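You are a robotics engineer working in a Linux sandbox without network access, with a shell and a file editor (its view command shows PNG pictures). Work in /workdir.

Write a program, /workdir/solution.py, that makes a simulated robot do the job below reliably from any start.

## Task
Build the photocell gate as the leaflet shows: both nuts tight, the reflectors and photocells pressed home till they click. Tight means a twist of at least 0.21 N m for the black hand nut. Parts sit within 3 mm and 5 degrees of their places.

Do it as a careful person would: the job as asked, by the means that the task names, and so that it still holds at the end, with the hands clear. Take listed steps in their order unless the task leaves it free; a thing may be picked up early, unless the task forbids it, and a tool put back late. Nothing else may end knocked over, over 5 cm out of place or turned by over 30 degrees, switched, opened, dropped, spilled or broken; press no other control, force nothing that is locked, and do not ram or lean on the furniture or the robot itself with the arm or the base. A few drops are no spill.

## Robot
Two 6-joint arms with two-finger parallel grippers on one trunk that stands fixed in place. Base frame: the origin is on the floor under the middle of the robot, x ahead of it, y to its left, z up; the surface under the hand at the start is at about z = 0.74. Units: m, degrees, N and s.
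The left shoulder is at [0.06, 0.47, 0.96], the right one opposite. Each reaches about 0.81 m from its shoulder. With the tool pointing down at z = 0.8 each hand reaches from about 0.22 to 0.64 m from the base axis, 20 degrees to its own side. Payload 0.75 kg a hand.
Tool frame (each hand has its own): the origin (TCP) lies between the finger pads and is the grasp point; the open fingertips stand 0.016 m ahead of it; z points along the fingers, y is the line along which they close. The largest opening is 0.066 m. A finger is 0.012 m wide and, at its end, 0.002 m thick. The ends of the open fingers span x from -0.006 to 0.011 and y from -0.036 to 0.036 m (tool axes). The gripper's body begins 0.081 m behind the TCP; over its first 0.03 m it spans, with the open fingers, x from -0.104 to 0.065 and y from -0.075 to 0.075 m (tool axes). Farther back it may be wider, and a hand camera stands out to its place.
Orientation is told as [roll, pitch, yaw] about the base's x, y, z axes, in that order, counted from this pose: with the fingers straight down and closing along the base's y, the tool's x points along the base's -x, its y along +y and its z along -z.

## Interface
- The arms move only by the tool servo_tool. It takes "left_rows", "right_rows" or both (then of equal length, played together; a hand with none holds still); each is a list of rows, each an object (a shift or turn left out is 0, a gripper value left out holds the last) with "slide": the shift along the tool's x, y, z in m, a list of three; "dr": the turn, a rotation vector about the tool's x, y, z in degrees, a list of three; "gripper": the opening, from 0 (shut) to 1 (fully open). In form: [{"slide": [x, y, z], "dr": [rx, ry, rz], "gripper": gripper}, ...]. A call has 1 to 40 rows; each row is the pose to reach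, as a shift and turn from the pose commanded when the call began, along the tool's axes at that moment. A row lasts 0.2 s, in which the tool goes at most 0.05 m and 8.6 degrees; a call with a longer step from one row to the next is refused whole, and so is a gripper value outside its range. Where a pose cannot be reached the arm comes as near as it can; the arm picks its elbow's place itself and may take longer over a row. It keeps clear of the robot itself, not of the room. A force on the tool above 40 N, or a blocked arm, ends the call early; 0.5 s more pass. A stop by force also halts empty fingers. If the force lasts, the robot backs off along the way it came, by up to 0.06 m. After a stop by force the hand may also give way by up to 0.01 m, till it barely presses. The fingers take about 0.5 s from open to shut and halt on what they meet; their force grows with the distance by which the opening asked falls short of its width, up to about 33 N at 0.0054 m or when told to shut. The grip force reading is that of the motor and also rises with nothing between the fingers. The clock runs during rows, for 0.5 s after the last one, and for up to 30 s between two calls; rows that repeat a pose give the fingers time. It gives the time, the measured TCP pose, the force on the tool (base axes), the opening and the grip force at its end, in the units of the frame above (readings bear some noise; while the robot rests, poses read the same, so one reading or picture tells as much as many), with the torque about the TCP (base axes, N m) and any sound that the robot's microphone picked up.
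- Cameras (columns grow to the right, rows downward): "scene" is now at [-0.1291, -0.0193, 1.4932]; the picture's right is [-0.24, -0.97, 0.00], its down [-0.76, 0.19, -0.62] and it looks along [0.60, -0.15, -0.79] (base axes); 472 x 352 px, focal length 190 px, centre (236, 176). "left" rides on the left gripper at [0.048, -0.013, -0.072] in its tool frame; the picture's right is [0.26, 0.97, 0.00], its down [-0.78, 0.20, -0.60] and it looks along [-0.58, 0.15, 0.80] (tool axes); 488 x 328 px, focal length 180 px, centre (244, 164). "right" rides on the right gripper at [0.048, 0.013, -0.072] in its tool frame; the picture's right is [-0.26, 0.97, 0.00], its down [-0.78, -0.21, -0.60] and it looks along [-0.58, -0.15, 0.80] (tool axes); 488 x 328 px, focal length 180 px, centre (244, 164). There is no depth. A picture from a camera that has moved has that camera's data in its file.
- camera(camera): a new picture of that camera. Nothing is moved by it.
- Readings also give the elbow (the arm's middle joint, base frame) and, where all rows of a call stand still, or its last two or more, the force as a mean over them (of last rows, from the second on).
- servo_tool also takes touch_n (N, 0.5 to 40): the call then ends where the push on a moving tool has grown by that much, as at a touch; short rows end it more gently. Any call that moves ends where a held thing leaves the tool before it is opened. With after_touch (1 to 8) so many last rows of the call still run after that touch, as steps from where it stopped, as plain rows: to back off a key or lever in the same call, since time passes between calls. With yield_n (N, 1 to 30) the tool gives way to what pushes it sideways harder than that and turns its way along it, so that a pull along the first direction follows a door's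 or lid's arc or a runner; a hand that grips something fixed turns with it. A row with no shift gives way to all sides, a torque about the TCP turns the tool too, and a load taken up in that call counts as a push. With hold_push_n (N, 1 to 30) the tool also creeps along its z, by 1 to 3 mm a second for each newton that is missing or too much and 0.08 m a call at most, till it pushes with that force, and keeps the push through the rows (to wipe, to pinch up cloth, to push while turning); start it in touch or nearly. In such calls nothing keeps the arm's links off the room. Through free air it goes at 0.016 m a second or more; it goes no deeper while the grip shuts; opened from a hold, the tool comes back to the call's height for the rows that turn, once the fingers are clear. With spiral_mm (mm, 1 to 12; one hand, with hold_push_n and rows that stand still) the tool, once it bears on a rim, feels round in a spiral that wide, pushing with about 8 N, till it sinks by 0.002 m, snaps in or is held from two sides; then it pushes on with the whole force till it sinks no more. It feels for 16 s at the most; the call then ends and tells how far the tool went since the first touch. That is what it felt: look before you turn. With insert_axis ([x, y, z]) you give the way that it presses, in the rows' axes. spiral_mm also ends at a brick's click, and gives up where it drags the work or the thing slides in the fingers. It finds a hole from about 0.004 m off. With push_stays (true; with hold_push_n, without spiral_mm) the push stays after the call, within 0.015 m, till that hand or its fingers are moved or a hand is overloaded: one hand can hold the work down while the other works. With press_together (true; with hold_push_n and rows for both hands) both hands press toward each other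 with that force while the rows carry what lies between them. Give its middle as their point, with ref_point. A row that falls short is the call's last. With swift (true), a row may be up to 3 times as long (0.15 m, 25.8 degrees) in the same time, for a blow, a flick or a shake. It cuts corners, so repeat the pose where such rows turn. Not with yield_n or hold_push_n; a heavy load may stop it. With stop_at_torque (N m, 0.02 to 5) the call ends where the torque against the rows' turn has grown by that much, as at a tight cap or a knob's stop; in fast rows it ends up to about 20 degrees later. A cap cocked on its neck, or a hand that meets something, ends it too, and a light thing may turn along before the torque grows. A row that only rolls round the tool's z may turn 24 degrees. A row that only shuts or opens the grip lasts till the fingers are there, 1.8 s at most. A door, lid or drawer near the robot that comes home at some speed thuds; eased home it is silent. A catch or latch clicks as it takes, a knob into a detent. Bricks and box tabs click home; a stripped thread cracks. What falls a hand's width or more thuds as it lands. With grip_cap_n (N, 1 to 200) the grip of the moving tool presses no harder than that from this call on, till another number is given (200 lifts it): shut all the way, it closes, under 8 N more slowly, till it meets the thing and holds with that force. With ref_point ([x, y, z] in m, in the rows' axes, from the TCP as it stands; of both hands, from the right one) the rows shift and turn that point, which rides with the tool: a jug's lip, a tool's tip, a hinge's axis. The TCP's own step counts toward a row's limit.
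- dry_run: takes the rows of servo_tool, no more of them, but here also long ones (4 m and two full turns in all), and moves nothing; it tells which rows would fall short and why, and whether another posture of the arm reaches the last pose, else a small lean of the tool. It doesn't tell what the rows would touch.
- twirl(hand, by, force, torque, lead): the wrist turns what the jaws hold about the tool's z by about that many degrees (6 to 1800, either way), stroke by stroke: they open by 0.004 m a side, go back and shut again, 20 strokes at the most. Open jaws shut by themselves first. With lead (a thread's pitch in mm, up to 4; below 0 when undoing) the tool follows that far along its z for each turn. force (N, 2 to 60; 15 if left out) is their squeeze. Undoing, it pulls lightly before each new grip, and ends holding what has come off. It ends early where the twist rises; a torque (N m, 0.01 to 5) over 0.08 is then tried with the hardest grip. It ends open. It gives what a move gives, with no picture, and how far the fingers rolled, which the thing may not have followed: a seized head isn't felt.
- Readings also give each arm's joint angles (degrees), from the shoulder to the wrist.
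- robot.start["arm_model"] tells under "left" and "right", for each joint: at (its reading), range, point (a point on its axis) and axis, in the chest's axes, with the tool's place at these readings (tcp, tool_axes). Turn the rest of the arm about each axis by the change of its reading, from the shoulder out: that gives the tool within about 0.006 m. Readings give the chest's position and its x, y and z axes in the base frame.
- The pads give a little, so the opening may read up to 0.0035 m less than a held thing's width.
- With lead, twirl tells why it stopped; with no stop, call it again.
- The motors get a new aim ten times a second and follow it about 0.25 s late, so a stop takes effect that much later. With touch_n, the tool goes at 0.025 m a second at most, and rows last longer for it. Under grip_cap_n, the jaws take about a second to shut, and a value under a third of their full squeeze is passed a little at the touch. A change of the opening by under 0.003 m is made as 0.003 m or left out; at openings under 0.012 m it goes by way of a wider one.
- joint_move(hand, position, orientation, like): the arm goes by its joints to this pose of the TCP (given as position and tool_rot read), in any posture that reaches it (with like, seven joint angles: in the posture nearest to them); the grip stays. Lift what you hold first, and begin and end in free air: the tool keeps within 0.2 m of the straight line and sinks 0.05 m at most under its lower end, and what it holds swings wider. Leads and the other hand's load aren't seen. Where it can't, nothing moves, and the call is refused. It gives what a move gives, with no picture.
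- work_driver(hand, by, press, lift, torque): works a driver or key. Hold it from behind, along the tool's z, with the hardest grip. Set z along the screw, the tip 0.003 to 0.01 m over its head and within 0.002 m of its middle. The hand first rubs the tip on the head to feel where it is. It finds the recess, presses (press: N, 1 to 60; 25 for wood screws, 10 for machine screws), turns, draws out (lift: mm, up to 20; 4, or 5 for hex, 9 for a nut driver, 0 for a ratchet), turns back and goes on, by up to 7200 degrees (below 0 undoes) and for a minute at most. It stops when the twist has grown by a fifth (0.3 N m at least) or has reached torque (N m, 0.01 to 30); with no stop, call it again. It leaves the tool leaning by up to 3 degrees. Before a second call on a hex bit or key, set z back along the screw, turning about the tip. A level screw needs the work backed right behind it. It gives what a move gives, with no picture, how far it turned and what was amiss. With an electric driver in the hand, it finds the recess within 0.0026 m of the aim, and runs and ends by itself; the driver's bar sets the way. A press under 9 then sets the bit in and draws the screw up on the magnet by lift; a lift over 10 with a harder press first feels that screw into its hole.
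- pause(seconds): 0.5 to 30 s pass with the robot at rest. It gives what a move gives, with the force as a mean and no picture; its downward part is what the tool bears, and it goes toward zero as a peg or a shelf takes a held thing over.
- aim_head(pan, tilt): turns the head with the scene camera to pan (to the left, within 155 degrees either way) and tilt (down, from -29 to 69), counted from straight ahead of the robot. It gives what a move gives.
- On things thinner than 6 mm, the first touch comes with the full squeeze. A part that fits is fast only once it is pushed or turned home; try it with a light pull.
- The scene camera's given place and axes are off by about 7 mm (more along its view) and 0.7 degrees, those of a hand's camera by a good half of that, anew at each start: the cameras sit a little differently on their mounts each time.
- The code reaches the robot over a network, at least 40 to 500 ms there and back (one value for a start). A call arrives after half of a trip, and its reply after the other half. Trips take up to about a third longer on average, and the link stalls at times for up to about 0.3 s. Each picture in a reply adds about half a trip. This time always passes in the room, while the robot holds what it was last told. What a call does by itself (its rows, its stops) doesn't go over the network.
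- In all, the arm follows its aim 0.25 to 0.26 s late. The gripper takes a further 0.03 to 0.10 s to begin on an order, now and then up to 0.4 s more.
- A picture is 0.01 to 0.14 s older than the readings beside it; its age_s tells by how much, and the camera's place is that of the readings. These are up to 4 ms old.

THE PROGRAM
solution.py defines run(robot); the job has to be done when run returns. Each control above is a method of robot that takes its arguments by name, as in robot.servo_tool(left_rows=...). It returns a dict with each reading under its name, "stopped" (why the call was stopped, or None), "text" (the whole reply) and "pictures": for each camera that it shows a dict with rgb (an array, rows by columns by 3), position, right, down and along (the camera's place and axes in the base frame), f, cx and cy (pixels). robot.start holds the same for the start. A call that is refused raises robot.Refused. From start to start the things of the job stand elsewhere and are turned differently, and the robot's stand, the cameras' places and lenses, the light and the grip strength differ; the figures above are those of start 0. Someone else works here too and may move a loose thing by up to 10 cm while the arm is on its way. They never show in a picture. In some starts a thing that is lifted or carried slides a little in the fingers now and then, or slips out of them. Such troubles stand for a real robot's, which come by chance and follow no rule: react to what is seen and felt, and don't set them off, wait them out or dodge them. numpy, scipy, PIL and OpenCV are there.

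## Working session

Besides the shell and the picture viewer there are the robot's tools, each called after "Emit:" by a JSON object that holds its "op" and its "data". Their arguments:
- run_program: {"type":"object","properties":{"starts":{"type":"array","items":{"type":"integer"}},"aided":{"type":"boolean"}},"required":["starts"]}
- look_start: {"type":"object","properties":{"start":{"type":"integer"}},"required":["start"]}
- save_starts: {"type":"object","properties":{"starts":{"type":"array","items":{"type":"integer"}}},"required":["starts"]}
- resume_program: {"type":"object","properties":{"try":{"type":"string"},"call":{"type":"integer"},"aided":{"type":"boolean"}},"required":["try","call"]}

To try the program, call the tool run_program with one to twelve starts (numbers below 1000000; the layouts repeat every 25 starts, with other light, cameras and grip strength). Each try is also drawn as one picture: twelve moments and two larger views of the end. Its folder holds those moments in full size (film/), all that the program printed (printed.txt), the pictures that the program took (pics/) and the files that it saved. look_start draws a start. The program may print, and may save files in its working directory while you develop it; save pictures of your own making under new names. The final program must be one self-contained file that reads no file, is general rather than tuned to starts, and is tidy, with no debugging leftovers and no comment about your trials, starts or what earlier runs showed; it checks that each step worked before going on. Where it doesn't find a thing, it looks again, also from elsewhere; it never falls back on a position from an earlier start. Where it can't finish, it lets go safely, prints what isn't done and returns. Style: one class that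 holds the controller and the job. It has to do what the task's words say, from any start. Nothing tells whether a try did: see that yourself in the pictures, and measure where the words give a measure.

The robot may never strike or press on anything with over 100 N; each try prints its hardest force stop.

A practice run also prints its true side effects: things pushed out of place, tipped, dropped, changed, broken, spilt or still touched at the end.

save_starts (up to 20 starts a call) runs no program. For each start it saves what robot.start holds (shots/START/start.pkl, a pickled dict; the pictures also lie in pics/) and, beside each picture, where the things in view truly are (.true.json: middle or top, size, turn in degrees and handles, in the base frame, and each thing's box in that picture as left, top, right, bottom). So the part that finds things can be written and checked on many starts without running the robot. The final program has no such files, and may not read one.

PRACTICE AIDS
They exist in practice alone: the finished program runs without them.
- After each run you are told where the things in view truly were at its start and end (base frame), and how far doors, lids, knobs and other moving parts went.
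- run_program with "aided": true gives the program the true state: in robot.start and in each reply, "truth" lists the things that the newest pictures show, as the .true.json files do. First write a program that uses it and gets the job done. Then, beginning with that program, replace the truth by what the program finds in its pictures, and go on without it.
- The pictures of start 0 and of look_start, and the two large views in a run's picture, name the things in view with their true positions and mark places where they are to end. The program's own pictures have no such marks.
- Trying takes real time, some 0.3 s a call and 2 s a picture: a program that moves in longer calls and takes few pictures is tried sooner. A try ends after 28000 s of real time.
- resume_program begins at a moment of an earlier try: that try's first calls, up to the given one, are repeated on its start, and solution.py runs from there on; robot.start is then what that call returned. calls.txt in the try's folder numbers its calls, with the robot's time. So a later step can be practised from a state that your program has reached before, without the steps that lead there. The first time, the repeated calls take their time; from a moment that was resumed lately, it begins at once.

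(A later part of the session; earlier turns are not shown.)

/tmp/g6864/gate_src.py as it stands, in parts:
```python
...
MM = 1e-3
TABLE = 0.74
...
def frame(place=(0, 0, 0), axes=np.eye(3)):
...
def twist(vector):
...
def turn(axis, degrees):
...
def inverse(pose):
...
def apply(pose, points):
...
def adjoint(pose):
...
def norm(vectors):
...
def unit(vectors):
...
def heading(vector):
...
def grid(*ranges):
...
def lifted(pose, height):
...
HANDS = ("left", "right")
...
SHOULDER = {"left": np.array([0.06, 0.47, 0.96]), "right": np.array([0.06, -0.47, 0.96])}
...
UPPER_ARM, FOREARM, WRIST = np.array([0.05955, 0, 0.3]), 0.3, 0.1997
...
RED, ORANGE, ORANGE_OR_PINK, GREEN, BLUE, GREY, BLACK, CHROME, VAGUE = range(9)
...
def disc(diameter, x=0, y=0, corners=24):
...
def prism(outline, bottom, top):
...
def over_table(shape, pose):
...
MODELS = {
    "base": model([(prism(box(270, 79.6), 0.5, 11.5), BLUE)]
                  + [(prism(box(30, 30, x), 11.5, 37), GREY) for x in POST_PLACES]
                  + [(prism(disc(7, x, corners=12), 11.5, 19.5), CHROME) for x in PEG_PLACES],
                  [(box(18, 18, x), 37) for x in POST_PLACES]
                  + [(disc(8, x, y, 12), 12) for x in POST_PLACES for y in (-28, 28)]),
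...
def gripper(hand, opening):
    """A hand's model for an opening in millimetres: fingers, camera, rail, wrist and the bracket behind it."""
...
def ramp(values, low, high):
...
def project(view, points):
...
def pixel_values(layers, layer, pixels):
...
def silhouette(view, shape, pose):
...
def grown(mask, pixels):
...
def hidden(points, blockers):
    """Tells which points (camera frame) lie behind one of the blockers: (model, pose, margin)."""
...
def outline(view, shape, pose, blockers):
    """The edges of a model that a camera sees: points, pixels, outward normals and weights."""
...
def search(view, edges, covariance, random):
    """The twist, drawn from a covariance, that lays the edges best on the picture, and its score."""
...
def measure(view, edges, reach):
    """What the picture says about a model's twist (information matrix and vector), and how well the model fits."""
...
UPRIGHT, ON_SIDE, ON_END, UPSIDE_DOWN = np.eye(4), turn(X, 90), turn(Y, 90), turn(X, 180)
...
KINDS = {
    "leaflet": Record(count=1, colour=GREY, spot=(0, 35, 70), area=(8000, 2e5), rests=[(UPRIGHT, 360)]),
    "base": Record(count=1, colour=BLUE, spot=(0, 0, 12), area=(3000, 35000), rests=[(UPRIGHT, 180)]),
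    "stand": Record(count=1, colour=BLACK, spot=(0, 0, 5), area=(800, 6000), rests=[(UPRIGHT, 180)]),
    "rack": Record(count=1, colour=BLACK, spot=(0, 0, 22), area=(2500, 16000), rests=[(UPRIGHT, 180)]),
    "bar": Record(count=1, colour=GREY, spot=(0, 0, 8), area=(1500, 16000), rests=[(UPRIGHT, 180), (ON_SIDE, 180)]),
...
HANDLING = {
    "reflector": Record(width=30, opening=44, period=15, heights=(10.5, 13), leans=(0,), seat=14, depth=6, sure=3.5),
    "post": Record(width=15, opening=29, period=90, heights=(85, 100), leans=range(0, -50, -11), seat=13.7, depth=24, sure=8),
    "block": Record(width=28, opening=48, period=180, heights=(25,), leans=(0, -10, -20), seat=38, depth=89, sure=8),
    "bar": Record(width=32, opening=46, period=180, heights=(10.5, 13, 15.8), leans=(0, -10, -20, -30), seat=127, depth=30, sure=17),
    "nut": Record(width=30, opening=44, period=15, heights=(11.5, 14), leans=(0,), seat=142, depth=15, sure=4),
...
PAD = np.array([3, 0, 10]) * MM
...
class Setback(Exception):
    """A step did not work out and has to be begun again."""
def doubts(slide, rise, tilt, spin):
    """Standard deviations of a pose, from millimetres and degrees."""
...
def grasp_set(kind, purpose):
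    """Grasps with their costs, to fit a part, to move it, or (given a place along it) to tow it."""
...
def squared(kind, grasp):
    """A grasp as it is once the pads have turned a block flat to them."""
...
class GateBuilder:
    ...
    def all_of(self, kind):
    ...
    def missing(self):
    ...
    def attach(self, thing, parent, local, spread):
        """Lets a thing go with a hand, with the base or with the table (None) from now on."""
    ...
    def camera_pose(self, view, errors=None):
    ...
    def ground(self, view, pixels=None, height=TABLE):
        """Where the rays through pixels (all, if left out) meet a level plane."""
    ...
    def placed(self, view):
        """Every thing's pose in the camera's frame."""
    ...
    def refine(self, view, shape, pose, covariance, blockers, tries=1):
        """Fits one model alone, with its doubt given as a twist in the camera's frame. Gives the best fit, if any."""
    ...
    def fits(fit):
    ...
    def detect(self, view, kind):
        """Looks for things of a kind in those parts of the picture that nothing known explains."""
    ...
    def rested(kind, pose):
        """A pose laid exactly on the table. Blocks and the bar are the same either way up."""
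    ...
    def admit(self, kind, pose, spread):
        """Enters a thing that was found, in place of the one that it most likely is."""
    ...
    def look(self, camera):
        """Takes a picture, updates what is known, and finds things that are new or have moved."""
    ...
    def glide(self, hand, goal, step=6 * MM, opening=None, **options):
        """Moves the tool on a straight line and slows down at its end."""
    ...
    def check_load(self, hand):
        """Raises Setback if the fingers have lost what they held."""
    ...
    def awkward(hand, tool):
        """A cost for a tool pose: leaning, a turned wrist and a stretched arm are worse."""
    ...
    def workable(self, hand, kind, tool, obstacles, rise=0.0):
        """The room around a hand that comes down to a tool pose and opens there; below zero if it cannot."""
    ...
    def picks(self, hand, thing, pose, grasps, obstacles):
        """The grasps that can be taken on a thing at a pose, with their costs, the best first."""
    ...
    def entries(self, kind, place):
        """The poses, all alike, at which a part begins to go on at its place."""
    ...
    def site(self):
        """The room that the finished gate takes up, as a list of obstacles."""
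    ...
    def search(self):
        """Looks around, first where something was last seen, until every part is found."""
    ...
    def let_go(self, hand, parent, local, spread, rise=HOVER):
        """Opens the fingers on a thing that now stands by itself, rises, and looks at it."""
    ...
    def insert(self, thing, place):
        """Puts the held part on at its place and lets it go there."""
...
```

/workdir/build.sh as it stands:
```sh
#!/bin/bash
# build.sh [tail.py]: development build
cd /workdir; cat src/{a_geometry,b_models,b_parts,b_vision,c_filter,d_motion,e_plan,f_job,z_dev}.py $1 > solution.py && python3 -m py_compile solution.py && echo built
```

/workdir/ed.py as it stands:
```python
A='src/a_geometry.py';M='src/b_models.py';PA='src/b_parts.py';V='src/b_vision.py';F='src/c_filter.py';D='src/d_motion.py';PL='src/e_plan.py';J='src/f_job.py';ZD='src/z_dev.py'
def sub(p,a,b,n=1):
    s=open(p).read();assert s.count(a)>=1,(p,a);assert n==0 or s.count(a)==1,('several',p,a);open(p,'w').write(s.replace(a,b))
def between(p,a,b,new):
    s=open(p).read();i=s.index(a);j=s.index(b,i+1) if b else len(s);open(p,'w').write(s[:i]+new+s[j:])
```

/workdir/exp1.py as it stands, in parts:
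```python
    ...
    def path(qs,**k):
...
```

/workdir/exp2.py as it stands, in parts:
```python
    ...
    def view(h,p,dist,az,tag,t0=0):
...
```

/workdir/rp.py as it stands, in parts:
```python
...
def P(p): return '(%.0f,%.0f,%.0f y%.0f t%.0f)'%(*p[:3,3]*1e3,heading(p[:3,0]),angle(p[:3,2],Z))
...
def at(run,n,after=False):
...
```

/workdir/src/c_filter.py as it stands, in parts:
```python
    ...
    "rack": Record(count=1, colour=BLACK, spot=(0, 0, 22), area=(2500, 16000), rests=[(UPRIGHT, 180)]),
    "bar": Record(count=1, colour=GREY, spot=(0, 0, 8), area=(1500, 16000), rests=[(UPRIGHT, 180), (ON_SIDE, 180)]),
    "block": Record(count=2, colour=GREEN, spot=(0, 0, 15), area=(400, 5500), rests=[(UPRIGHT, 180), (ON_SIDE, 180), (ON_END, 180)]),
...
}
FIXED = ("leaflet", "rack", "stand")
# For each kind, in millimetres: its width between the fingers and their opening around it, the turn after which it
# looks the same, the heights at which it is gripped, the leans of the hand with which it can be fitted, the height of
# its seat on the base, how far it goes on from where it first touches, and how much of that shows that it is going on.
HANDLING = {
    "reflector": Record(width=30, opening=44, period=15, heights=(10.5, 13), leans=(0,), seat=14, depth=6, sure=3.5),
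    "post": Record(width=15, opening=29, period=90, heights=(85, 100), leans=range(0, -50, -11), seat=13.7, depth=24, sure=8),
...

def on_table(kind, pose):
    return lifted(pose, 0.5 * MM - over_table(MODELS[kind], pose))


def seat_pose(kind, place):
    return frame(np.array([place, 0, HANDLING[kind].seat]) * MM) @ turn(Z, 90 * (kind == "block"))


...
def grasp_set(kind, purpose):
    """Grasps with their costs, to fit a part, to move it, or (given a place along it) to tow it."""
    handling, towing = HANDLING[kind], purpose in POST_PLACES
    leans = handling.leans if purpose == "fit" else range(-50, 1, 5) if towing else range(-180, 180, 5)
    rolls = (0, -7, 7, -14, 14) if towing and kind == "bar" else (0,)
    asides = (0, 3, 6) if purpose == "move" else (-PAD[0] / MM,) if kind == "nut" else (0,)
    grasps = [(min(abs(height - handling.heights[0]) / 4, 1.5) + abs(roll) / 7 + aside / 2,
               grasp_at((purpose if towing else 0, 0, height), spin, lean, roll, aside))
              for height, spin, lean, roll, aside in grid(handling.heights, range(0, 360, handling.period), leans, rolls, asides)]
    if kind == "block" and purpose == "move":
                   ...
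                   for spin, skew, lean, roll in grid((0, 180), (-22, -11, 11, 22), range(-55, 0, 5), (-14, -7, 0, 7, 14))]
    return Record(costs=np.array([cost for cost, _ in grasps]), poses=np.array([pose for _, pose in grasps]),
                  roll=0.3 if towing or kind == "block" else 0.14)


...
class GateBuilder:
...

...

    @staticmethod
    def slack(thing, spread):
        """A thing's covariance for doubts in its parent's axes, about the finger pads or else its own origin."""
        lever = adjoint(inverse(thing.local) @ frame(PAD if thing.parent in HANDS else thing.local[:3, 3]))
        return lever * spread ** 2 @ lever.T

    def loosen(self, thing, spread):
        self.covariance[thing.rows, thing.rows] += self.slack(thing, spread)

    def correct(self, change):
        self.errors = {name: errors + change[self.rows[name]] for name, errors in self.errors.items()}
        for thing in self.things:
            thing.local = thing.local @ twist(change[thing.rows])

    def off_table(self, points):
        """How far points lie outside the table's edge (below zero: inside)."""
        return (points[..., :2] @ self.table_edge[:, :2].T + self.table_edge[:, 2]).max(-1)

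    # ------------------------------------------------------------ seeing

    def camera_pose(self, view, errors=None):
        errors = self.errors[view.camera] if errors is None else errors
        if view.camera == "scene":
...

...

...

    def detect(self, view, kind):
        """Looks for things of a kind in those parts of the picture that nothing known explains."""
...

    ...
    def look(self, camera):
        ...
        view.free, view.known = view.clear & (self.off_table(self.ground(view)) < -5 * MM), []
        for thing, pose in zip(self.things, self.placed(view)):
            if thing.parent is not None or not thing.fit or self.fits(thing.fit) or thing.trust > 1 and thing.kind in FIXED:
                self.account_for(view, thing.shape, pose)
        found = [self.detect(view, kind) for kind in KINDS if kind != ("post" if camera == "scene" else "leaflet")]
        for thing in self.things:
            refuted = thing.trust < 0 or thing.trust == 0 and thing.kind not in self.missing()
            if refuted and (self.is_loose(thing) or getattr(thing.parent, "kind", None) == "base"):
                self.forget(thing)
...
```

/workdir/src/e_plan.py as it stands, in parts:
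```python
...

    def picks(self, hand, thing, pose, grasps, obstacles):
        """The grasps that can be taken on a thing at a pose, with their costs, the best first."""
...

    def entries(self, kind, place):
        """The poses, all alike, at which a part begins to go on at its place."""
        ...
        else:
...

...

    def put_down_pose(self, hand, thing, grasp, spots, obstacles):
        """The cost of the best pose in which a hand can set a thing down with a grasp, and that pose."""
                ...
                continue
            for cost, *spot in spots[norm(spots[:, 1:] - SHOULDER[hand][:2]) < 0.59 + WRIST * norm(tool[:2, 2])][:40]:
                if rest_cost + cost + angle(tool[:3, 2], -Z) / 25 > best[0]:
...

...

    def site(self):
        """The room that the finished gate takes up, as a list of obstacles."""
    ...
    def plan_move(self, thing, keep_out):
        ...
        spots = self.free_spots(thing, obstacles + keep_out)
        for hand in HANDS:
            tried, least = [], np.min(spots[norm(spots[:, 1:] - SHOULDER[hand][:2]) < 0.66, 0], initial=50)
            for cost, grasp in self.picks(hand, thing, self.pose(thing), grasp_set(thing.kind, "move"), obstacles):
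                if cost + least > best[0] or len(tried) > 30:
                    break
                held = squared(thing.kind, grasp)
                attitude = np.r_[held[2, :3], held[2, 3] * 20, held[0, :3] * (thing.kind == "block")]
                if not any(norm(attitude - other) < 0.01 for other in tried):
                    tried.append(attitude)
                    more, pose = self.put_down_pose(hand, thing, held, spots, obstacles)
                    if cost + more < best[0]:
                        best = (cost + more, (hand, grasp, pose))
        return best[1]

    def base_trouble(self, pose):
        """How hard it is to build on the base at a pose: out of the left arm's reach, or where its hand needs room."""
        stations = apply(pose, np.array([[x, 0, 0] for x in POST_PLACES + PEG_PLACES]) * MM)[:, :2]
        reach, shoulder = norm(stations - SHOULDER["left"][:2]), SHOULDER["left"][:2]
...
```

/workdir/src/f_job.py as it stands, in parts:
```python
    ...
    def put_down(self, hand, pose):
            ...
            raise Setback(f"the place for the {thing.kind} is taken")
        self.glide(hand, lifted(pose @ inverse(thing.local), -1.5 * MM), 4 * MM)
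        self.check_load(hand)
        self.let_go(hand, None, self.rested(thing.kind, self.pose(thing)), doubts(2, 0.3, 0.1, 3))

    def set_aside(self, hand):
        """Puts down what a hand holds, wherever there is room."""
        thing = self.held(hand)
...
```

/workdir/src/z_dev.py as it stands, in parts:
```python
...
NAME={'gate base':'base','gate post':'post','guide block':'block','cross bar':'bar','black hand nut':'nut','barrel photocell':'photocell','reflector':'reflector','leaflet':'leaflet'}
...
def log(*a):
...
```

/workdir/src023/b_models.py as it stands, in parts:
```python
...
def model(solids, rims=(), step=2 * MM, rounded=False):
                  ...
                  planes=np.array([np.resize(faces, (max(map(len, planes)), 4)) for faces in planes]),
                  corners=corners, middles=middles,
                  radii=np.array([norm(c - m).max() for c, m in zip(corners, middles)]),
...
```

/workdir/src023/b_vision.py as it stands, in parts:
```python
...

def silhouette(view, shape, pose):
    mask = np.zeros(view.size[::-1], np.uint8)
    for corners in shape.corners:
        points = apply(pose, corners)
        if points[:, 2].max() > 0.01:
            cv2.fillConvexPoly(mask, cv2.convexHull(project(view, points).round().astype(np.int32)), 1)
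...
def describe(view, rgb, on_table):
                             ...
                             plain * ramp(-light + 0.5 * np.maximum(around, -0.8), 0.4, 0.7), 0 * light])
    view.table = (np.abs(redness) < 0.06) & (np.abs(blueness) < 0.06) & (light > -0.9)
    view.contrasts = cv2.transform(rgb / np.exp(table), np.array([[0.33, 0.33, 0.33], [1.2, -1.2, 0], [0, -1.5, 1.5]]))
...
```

```bash
cd /workdir && export OMP_NUM_THREADS=1 OPENBLAS_NUM_THREADS=1 && cat > /tmp/e2.py <<'E'
from ed import *
sub(M,'''                  corners=corners, middles=middles,''','''                  corners=corners, colours=[colour for _, colour in solids], middles=middles,''')
sub(V,'''def silhouette(view, shape, pose):
    mask = np.zeros(view.size[::-1], np.uint8)
    for corners in shape.corners:
        points = apply(pose, corners)
        if points[:, 2].max() > 0.01:''','''def silhouette(view, shape, pose, but_colours=()):
    mask = np.zeros(view.size[::-1], np.uint8)
    for corners, colour in zip(shape.corners, shape.colours):
        points = apply(pose, corners)
        if points[:, 2].max() > 0.01 and colour not in but_colours:''')
sub(V,'''    view.table = (np.abs''','''    view.red = np.log(rgb[..., 0] + 8)
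    view.table = (np.abs''')
sub(F,'area=(1500, 16000), rests=[(UPRIGHT, 180), (ON_SIDE, 180)])','area=(1500, 16000), rests=[(UPRIGHT, 180)])')
sub(F,'''FIXED = ("leaflet", "rack", "stand")
''','''FIXED = ("leaflet", "rack", "stand")
# Parts that look much the same either way round: their length, and for the round ones a circle on their ends that is
# lighter than a limit on top (the nut's brass ring) or darker than it below (the reflector's hole).
ENDS = {"post": Record(length=114), "nut": Record(length=16.4, circle=11, limit=0.35),
        "reflector": Record(length=14.6, circle=3, limit=-0.3)}
''')
sub(F,'''    asides = (0, 3, 6) if purpose == "move" else (-PAD[0] / MM,) if kind == "nut" else (0,)
''','''    asides = (0, 3, 6) if purpose == "move" else (-PAD[0] / MM,) if kind == "nut" else (0,)
    heights = handling.heights + ((7.5, 4) if purpose == "move" and kind in ("reflector", "nut") else ())
''')
sub(F,'''for height, spin, lean, roll, aside in grid(handling.heights, range''','''for height, spin, lean, roll, aside in grid(heights, range''')
sub(F,'''    return Record(costs=np.array([cost for cost, _ in grasps]), poses=np.array([pose for _, pose in grasps]),
                  roll=0.3 if towing or kind == "block" else 0.14)
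''','''    return Record(costs=np.array([cost for cost, _ in grasps]), poses=np.array([pose for _, pose in grasps]))
''')
sub(F,'''def on_table(kind, pose):''','''def resting_doubts(pose, slide):
    """Doubts about a thing that rests at a pose: only an upright one on the table is sure to be level."""
    return doubts(slide, 0.3, 0.1, 3) if pose[2, 2] > 0.9999 and pose[2, 3] < TABLE + 2 * MM else doubts(slide, 2, 4, 4)


def on_table(kind, pose):''')
between(F,'    def detect(self','    @staticmethod\n    def rested','''    def detect(self, view, kind, perched=False):
        """Looks for things of a kind that nothing known explains: on the table, or else perched on something."""
        wanted, to_camera, found = KINDS[kind], inverse(self.camera_pose(view)), False
        free = view.free
        if perched:
            others = {RED, GREEN, BLUE, GREY, BLACK} - {wanted.colour}
            free = view.clear & ~grown(sum((silhouette(view, shape, pose, others) for shape, pose, _ in view.known), 0 * free), 2)
        count, labels, stats, centres = cv2.connectedComponentsWithStats(np.uint8(free & (view.colours[wanted.colour] > 0.5)))
        for label in 1 + np.argsort(-stats[1:, 4])[:8]:
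            sure = [thing for thing in self.all_of(kind) if thing.seat is not None or thing.parent in HANDS
                    or (wanted.count == 1 or kind == "post" or perched) and thing.trust > 0 and (not thing.fit or self.fits(thing.fit))]
            if len(sure) >= wanted.count:
                break
            blob, heights = (labels == label) & (view.free | perched), np.arange(0, 0.15, 2 * MM)
            ray = apply(to_camera, [self.ground(view, centres[label], TABLE + height) for height in heights])
            support = heights[hidden(ray, view.known).argmin()] + 2 * MM if perched else 0
            blur = ray[0, 2] / view.focal / MM
            if perched and (blur > 2.5 or self.room(MODELS["nut"], frame(ray[0]), view.known) > 0.035):
                continue
            if blob.sum() >= 8 and wanted.area[0] < blob.sum() * blur ** 2 < wanted.area[1]:
                pose = self.explain(view, kind, blob, wanted.rests if blur < 3.5 or kind == "post" else wanted.rests[:1], support)
                if pose is not None:
                    self.admit(kind, pose, resting_doubts(pose, 2 + 2 * blur))
                    self.account_for(view, MODELS[kind], to_camera @ pose)
                    found = True
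        return found

    @staticmethod
    def account_for(view, shape, pose):
        view.free = view.free & ~grown(silhouette(view, shape, pose), 6 if shape is MODELS["leaflet"] else 2)
        view.known.append((shape, pose, 0.5 * MM))

    def explain(self, view, kind, blob, rests, support):
        """The pose of a kind of thing that explains a patch of its colour, if there is one. With support it may tilt."""
        shape, to_camera = MODELS[kind], inverse(self.camera_pose(view))
        blockers = view.fingers + ([] if support else view.known)
        pixels, guesses = np.argwhere(blob)[:, ::-1], []
        for rest, period in rests:
            spot = apply(on_table(kind, rest), np.array(KINDS[kind].spot) * MM)
            points = self.ground(view, pixels, spot[2] + support)
            middle, long = points.mean(0), norm((rest[:3, :3] @ shape.half)[:2]) > 0.05
            if long:
                axis = np.linalg.eigh(np.cov(points[:, :2].T))[1][:, 1]
                yaws = heading(axis) - (90 if kind == "post" else 0) + np.arange(0, period, 180)
            else:
                yaws = np.arange(0, max(period, 1), 20)
            rise, tilt = (5, 12) if support else (0.5, 0.3 if rest is UPRIGHT else 3)
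            for yaw in yaws:
                pose = frame(middle) @ turn(Z, yaw) @ frame(-spot) @ on_table(kind, rest)
                lever = adjoint(to_camera @ frame(middle) @ turn(Z, yaw))
                spread = lever * doubts(0.2 * shape.radius / MM if long else 4, rise, tilt, 8 * (period > 0)) ** 2 @ lever.T
                edges = outline(view, shape, to_camera @ pose, blockers)
                if edges.weights.sum() > 5:
                    change, score = search(view, edges, spread, self.random)
                    guesses.append((score + 0.2 * (rest is UPRIGHT), twist(change) @ to_camera @ pose, spread / 9, rest))
        best, chosen = 0, None
        for _, pose, spread, rest in sorted(guesses, key=lambda guess: -guess[0])[:3]:
            fit = self.refine(view, shape, pose, spread, blockers, 4 if support else 1)
            if fit and fit.match > (0.55 if rest is UPRIGHT and not support else 0.7) and fit.fill > 0.4 and fit.share > 0.4:
                covered, pose = grown(silhouette(view, shape, fit.pose), 1)[blob].mean(), inverse(to_camera) @ fit.pose
                score = fit.match + 0.5 * fit.fill + covered + 0.12 * (rest is UPRIGHT)
                room = min(self.room(shape, fit.pose, view.known), over_table(shape, pose))
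                if covered > 0.6 and score > best and -5.5 * MM < room < 0.01:
                    best, chosen = score, pose if support else self.rested(kind, pose)
        return chosen

    def is_reversed(self, view, thing, pose):
        """Tells whether a close picture shows that a thing is the other way round than it was taken to be."""
        ends = ENDS[thing.kind]
        eye = inverse(pose)[:3, 3] - Z * ends.length / 2 * MM
        if thing.kind == "post":
            outlines = [outline(view, thing.shape, at, view.fingers) for at in (pose, reversed_pose("post", pose))]
            now, other = (measure(view, edges, 2).match if edges.weights.sum() > 30 else np.nan for edges in outlines)
            return other > now + 0.04
        if norm(eye) > 0.16 or abs(unit(eye)[2]) < 0.35 or thing.fit.share < 0.8:
            return False
        height = ends.length * (eye[2] > 0)
        inner, outer = (np.median(pixel_values(view.red[None], 0, project(view, apply(pose, prism(disc(size), height, height) * MM))))
                        for size in (ends.circle, 21))
        return (inner - outer > ends.limit) != (eye[2] > 0)

''')
sub(F,'''def seat_pose(''','''def reversed_pose(kind, pose):
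    return pose @ frame(Z * ENDS[kind].length * MM) @ UPSIDE_DOWN


def seat_pose(''')
sub(F,'''        for thing, pose in zip(self.things, self.placed(view)):
            if thing.parent is not None or''','''        for thing, pose in zip(self.things, self.placed(view)):
            if thing.kind in ENDS and thing.parent is None and self.fits(thing.fit) and self.is_reversed(view, thing, pose):
                local = reversed_pose(thing.kind, thing.local)
                self.attach(thing, None, local, resting_doubts(local, 3))
            if thing.parent is not None or''')
sub(F,'''else "leaflet")]
''','''else "leaflet")]
        if self.steps_begun and camera in HANDS:
            found += [self.detect(view, kind, True) for kind in self.missing() if kind != "base"]
''')
sub(F,'if self.steps_begun and camera in HANDS:','if self.last_seen and camera in HANDS:')
# planning
between(PL,'    def picks(self','    def entries(','''    def picks(self, hand, thing, pose, grasps, obstacles, sequel=lambda grasp: 0):
        """The grasps that can be taken on a thing at a pose, the best first. Costs are only worked out as needed."""
        tools = pose @ grasps.poses
        wrists = tools[:, :3, 3] - tools[:, :3, 2] * WRIST - SHOULDER[hand]
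        likely = np.flatnonzero((tools[:, 2, 2] < -0.45) & (np.abs(tools[:, 2, 1]) < 0.3) & (norm(wrists) < 0.61))
        queue = [(grasps.costs[k], 0, k) for k in likely]
        heapify(queue)
        while queue and queue[0][0] < np.inf:
            cost, stage, k = heappop(queue)
            if stage == 0:
                heappush(queue, (cost + self.awkward(hand, tools[k]) + sequel(grasps.poses[k]), 1, k))
            elif stage == 1:
                room = self.workable(hand, thing.kind, tools[k], obstacles, self.rise(thing) - 0.03)
                if room > -4 * MM:
                    heappush(queue, (cost + 3 * ramp(-room, -0.012, 0) - 2 * min(room, 0) / MM, 2, k))
            else:
                yield cost, grasps.poses[k]

''')
between(PL,'    def put_down_pose(','            for cost, *spot in','''    @staticmethod
    def rests(hand, kind, grasp):
        """Poses on the table that a grasp allows, with costs: the more moves are left to upright, the higher."""
        if kind in ("block", "bar"):
            attitudes = [(0, UPRIGHT), (0, UPSIDE_DOWN)] + [(20, ON_END), (20, inverse(ON_END)), (40, ON_SIDE),
                                                           (40, inverse(ON_SIDE))] * (kind == "block")
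        else:
            sideways = turn(unit(grasp[:3, 1] * [1, 1, 0]), 90)
            attitudes = [(0, UPRIGHT), (20, sideways), (20, inverse(sideways)), (40, UPSIDE_DOWN)]
        for cost, rest in attitudes:
            _, roll, pitch = rest[2, :3] @ grasp[:3, :3]
            if abs(roll) < 0.3 and pitch < -0.49:
                rest = on_table(kind, frame(-(rest[:3, :3] @ MODELS[kind].middle)) @ rest)
                drop = max(1.6 * MM - over_table(gripper(hand, HANDLING[kind].opening), rest @ grasp), 0)
                yield cost + 4 * drop / MM + 8 * (1 + pitch) ** 2, lifted(rest, drop)

    def put_down_pose(self, hand, thing, grasp, spots, obstacles):
        """The cost of the best pose in which a hand can set a thing down with a grasp, and that pose."""
        best = (np.inf, None)
        for rest_cost, rest in self.rests(hand, thing.kind, grasp):
            tool = rest @ grasp
''')
between(PL,'''    @staticmethod
    def rests(thing, grasp):''','    def site(','')
between(PL,'        for hand in HANDS:\n            tried, least','    def base_trouble','''        for hand in HANDS:
            def sequel(grasp):
                return min((cost for cost, _ in self.rests(hand, thing.kind, squared(thing.kind, grasp))), default=np.inf)

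            tried, least = [], np.min(spots[norm(spots[:, 1:] - SHOULDER[hand][:2]) < 0.66, 0], initial=50)
            for cost, grasp in self.picks(hand, thing, self.pose(thing), grasp_set(thing.kind, "move"), obstacles, sequel):
                if cost + least > best[0] or len(tried) > 30:
                    break
                held = squared(thing.kind, grasp)
                attitude = np.r_[held[2, :3], held[2, 3] * 20, held[0, :3] * (thing.kind == "block")]
                if not any(norm(attitude - other) < 0.01 for other in tried):
                    tried.append(attitude)
                    more, pose = self.put_down_pose(hand, thing, held, spots, obstacles)
                    best = min(best, (cost - sequel(grasp) + more, (hand, grasp, pose)), key=lambda option: option[0])
        return best[1]

''')
sub(J,'''        self.glide(hand, lifted(pose @ inverse(thing.local), -1.5 * MM), 4 * MM)
        self.check_load(hand)
        self.let_go(hand, None, self.rested(thing.kind, self.pose(thing)), doubts(2, 0.3, 0.1, 3))''','''        self.glide(hand, lifted(pose @ inverse(thing.local), -1.5 * MM), 4 * MM)
        self.check_load(hand)
        if norm((self.pose(thing) - pose)[:3, 3]) > 0.015:
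            raise Setback(f"the {thing.kind} does not get down to the table")
        rest = self.rested(thing.kind, self.pose(thing))
        self.let_go(hand, None, rest, resting_doubts(rest, 2))''')
E
python3 /tmp/e2.py 2>&1 | tail -5; ./build.sh; cat > /tmp/t1.py <<'E'
import sys;sys.path.insert(0,'/workdir')
from rp import *
def stock(g,kinds): return ' '.join(f'{t.kind[:3]}{P(g.pose(t))}t{t.trust}'+(f'[{t.fit.match:.2f}]' if t.fit else '') for t in g.things if t.kind in kinds and t.parent is None and norm(g.middle(t)[:2]-[.4,.28])<.2)
run='025_start10'
for seq,kind in (((60,62,64,66),'reflector'),((99,101,103,105),'nut'),((120,122,124,126),'block'),((171,173,175,177),'reflector')):
    for first in (0,1):
      g=at(run,seq[first])
      for n in seq[first:]:
        h=at(run,n);g.reading=h.reading;g.robot.pic=h.robot.pic;t0=time.time();g.look('left')
        print(n,'%.1fs'%(time.time()-t0),g.missing(),stock(g,('reflector','nut','block')))
    print([(t['centre'],t['tilt']) for t in h.truth if NAME[t['name']]==kind])
for run,ns in (('025_start9',(128,130)),('025_start13',(232,234,217,219,110,114,116,120,122))):
  for n in ns:
    g=at(run,n);a={id(t):t.local for t in g.things};g.look('left');print(run,n,[(t.kind,P(a[id(t)]),P(t.local),round(t.fit.match,2)) for t in g.things if t.fit and id(t) in a and t.kind in ENDS and norm(g.middle(t)-g.tool('left')[:3,3])<.1])
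E
python3 /tmp/t1.py
```

```text
built
60 0.3s ['reflector'] blo(541,410,740 y104 t0)t3[0.98]
62 0.3s ['reflector'] blo(541,409,740 y104 t0)t3[0.98]
64 0.4s ['reflector'] blo(541,409,740 y104 t0)t3[1.00]
66 0.6s [] blo(541,409,740 y104 t0)t3 ref(401,324,760 y-0 t17)t1[1.00]
62 0.3s ['reflector'] blo(541,409,740 y104 t0)t3[0.98]
64 0.5s ['reflector'] blo(541,409,740 y104 t0)t3[1.00]
66 0.5s ['reflector'] blo(541,409,740 y104 t0)t3
[([0.535, -0.199, 0.747], 0), ([0.404, 0.321, 0.764], 16)]
99 0.5s ['reflector'] blo(541,409,740 y104 t0)t3[0.99] nut(437,269,752 y0 t5)t1[0.97]
101 0.3s ['reflector'] blo(542,409,740 y104 t0)t3[0.96] nut(436,270,755 y1 t3)t2[0.94]
103 0.7s [] blo(541,409,740 y104 t0)t3[0.90] nut(436,270,755 y-3 t1)t3[0.86] ref(402,324,761 y-1 t5)t1[0.92]
105 0.3s [] blo(541,409,740 y104 t0)t3[0.96] nut(436,271,755 y-3 t1)t3[0.83] ref(402,324,759 y-3 t5)t2[0.93]
101 0.5s ['reflector'] blo(541,409,740 y104 t0)t3[0.97] nut(437,273,753 y0 t6)t1[0.97]
103 0.7s [] blo(541,409,740 y104 t0)t3[0.90] nut(436,271,755 y-3 t1)t2[0.86] ref(402,324,759 y2 t14)t1[0.99]
105 0.3s [] blo(541,409,740 y104 t0)t3[0.96] nut(436,271,755 y-4 t1)t3[0.88] ref(402,324,758 y1 t15)t2[1.00]
[([0.604, -0.383, 0.748], 0), ([0.439, 0.266, 0.762], 0)]
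120 0.6s [] nut(444,268,740 y-0 t0)t1[0.59] ref(389,314,755 y132 t90)t1[0.31] blo(318,342,754 y105 t90)t1[0.98]
122 0.3s ['reflector'] nut(444,268,740 y-0 t0)t2[0.87] ref(389,314,755 y132 t90)t0[0.44] blo(318,342,755 y105 t90)t2[1.00]
124 1.0s [] nut(451,261,740 y0 t0)t1[0.69] ref(395,333,771 y35 t104)t1[0.82] blo(318,342,754 y105 t90)t3[1.00]
126 0.2s [] nut(451,261,740 y1 t0)t1[0.46] ref(404,321,765 y35 t75)t2[0.81] blo(318,342,754 y105 t90)t3[1.00]
122 0.3s ['reflector'] nut(444,268,740 y-0 t0)t2[0.88] ref(389,314,755 y132 t90)t0[0.45] blo(318,342,755 y105 t90)t2[1.00]
124 0.7s [] nut(435,271,756 y58 t96)t1[0.89] ref(392,315,755 y137 t90)t1[0.48] blo(317,342,754 y105 t90)t3[1.00]
126 0.3s [] nut(436,271,756 y58 t97)t1[0.86] ref(392,315,755 y138 t90)t2[0.51] blo(317,342,754 y105 t90)t3[1.00]
[([0.335, 0.341, 0.754], 90), ([0.611, 0.107, 0.755], 0)]
171 0.7s [] nut(443,268,740 y-0 t0)t2[0.80] ref(392,318,755 y128 t90)t1[0.29] blo(318,342,754 y105 t90)t3[0.95] ref(380,238,763 y-0 t16)t1[0.86]
173 0.4s ['reflector'] nut(443,268,740 y-0 t0)t1[0.44] ref(392,318,755 y128 t90)t0[0.28] blo(318,342,754 y105 t90)t3[0.94] ref(381,236,759 y-1 t15)t2[0.95]
175 0.3s [] nut(443,268,740 y-0 t0)t1[0.42] ref(394,319,755 y128 t90)t1[0.60] blo(317,342,754 y105 t90)t3[1.00] ref(381,237,757 y-2 t13)t3[0.97]
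177 0.4s [] nut(443,268,740 y-0 t0)t1[0.41] ref(395,319,755 y128 t90)t2[0.57] blo(317,342,754 y105 t90)t3[1.00] ref(382,237,757 y-3 t12)t3[0.98]
173 0.7s ['reflector'] nut(443,268,740 y-0 t0)t1[0.45] ref(392,318,755 y128 t90)t0[0.28] blo(317,342,754 y105 t90)t3[0.94] ref(378,235,768 y-0 t16)t1[0.89]
175 0.9s [] nut(443,268,740 y-0 t0)t1[0.44] ref(400,323,759 y3 t16)t1[0.97] blo(317,342,754 y105 t90)t3[1.00] ref(381,237,758 y-2 t12)t2[0.97]
177 0.3s [] nut(443,268,740 y-0 t0)t1[0.42] ref(400,323,759 y4 t16)t2[1.00] blo(317,342,754 y105 t90)t3[1.00] ref(382,237,757 y-3 t11)t3[0.98]
[([0.387, 0.232, 0.761], 0), ([0.535, -0.199, 0.747], 0), ([0.404, 0.321, 0.764], 16)]
025_start9 128 [('post', '(342,145,748 y-84 t90)', '(229,132,748 y-84 t90)', np.float64(0.82))]
025_start9 130 [('post', '(342,145,748 y-84 t90)', '(229,132,748 y-84 t90)', np.float64(0.8))]
025_start13 232 [('nut', '(269,-16,740 y0 t0)', '(269,-16,756 y2 t180)', np.float64(0.51))]
025_start13 234 [('nut', '(269,-16,740 y2 t0)', '(269,-16,756 y3 t180)', np.float64(0.53))]
025_start13 217 [('nut', '(323,-17,740 y103 t0)', '(323,-17,740 y103 t0)', np.float64(0.86))]
025_start13 219 [('nut', '(323,-17,740 y103 t0)', '(323,-17,740 y103 t0)', np.float64(0.83))]
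025_start13 110 [('reflector', '(458,113,740 y-0 t0)', '(445,115,754 y65 t84)', np.float64(0.93))]
025_start13 114 [('reflector', '(445,115,755 y68 t90)', '(445,114,755 y67 t90)', np.float64(0.47))]
025_start13 116 [('reflector', '(445,114,755 y67 t90)', '(446,114,753 y66 t84)', np.float64(0.98))]
025_start13 120 [('reflector', '(445,115,755 y67 t90)', '(444,114,755 y67 t90)', np.float64(0.49))]
025_start13 122 [('reflector', '(444,114,755 y67 t90)', '(458,109,755 y67 t90)', np.float64(0.47))]
```

```bash
cd /workdir; ls; wc -l src/*.py; cat build.sh; ls runs | tail -20
```

```text
__pycache__
an1.py
an10.py
an11.py
an12.py
an13.py
an14.py
an2.py
an20.py
an21.py
an22.py
an3.py
an4.py
an5.py
an6.py
an7.py
an8.py
an9.py
b1.py
b2.py
b3.py
bench.py
build.sh
col.py
crop.py
dims.py
dims2.py
dims3.py
ed.py
exp1.py
exp2.py
exp3.py
exp4.py
exp5.py
exp6.py
fit15.pkl
he.npy
kin.py
lay.py
lib0.py
mont.py
off.py
pics
plantest.py
replay.py
rp.py
runs
shots
solution.py
src
src022
src023
start0
t1.py
t2.py
t3.py
t4.py
t5.py
t6.py
vis0.py
   143 src/a_geometry.py
    77 src/b_models.py
    50 src/b_parts.py
   196 src/b_vision.py
   532 src/c_filter.py
   185 src/d_motion.py
   199 src/e_plan.py
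   445 src/f_job.py
   122 src/z_dev.py
  1949 total
#!/bin/bash
# build.sh [tail.py]: development build
cd /workdir; cat src/{a_geometry,b_models,b_parts,b_vision,c_filter,d_motion,e_plan,f_job,z_dev}.py $1 > solution.py && python3 -m py_compile solution.py && echo built
022_start2
022_start4
022_start6
022_start7
023_start11
023_start12
023_start14
023_start17
023_start22
023_start8
024_start12
025_start10
025_start12
025_start13
025_start15
025_start16
025_start22
025_start3
025_start5
025_start9
```

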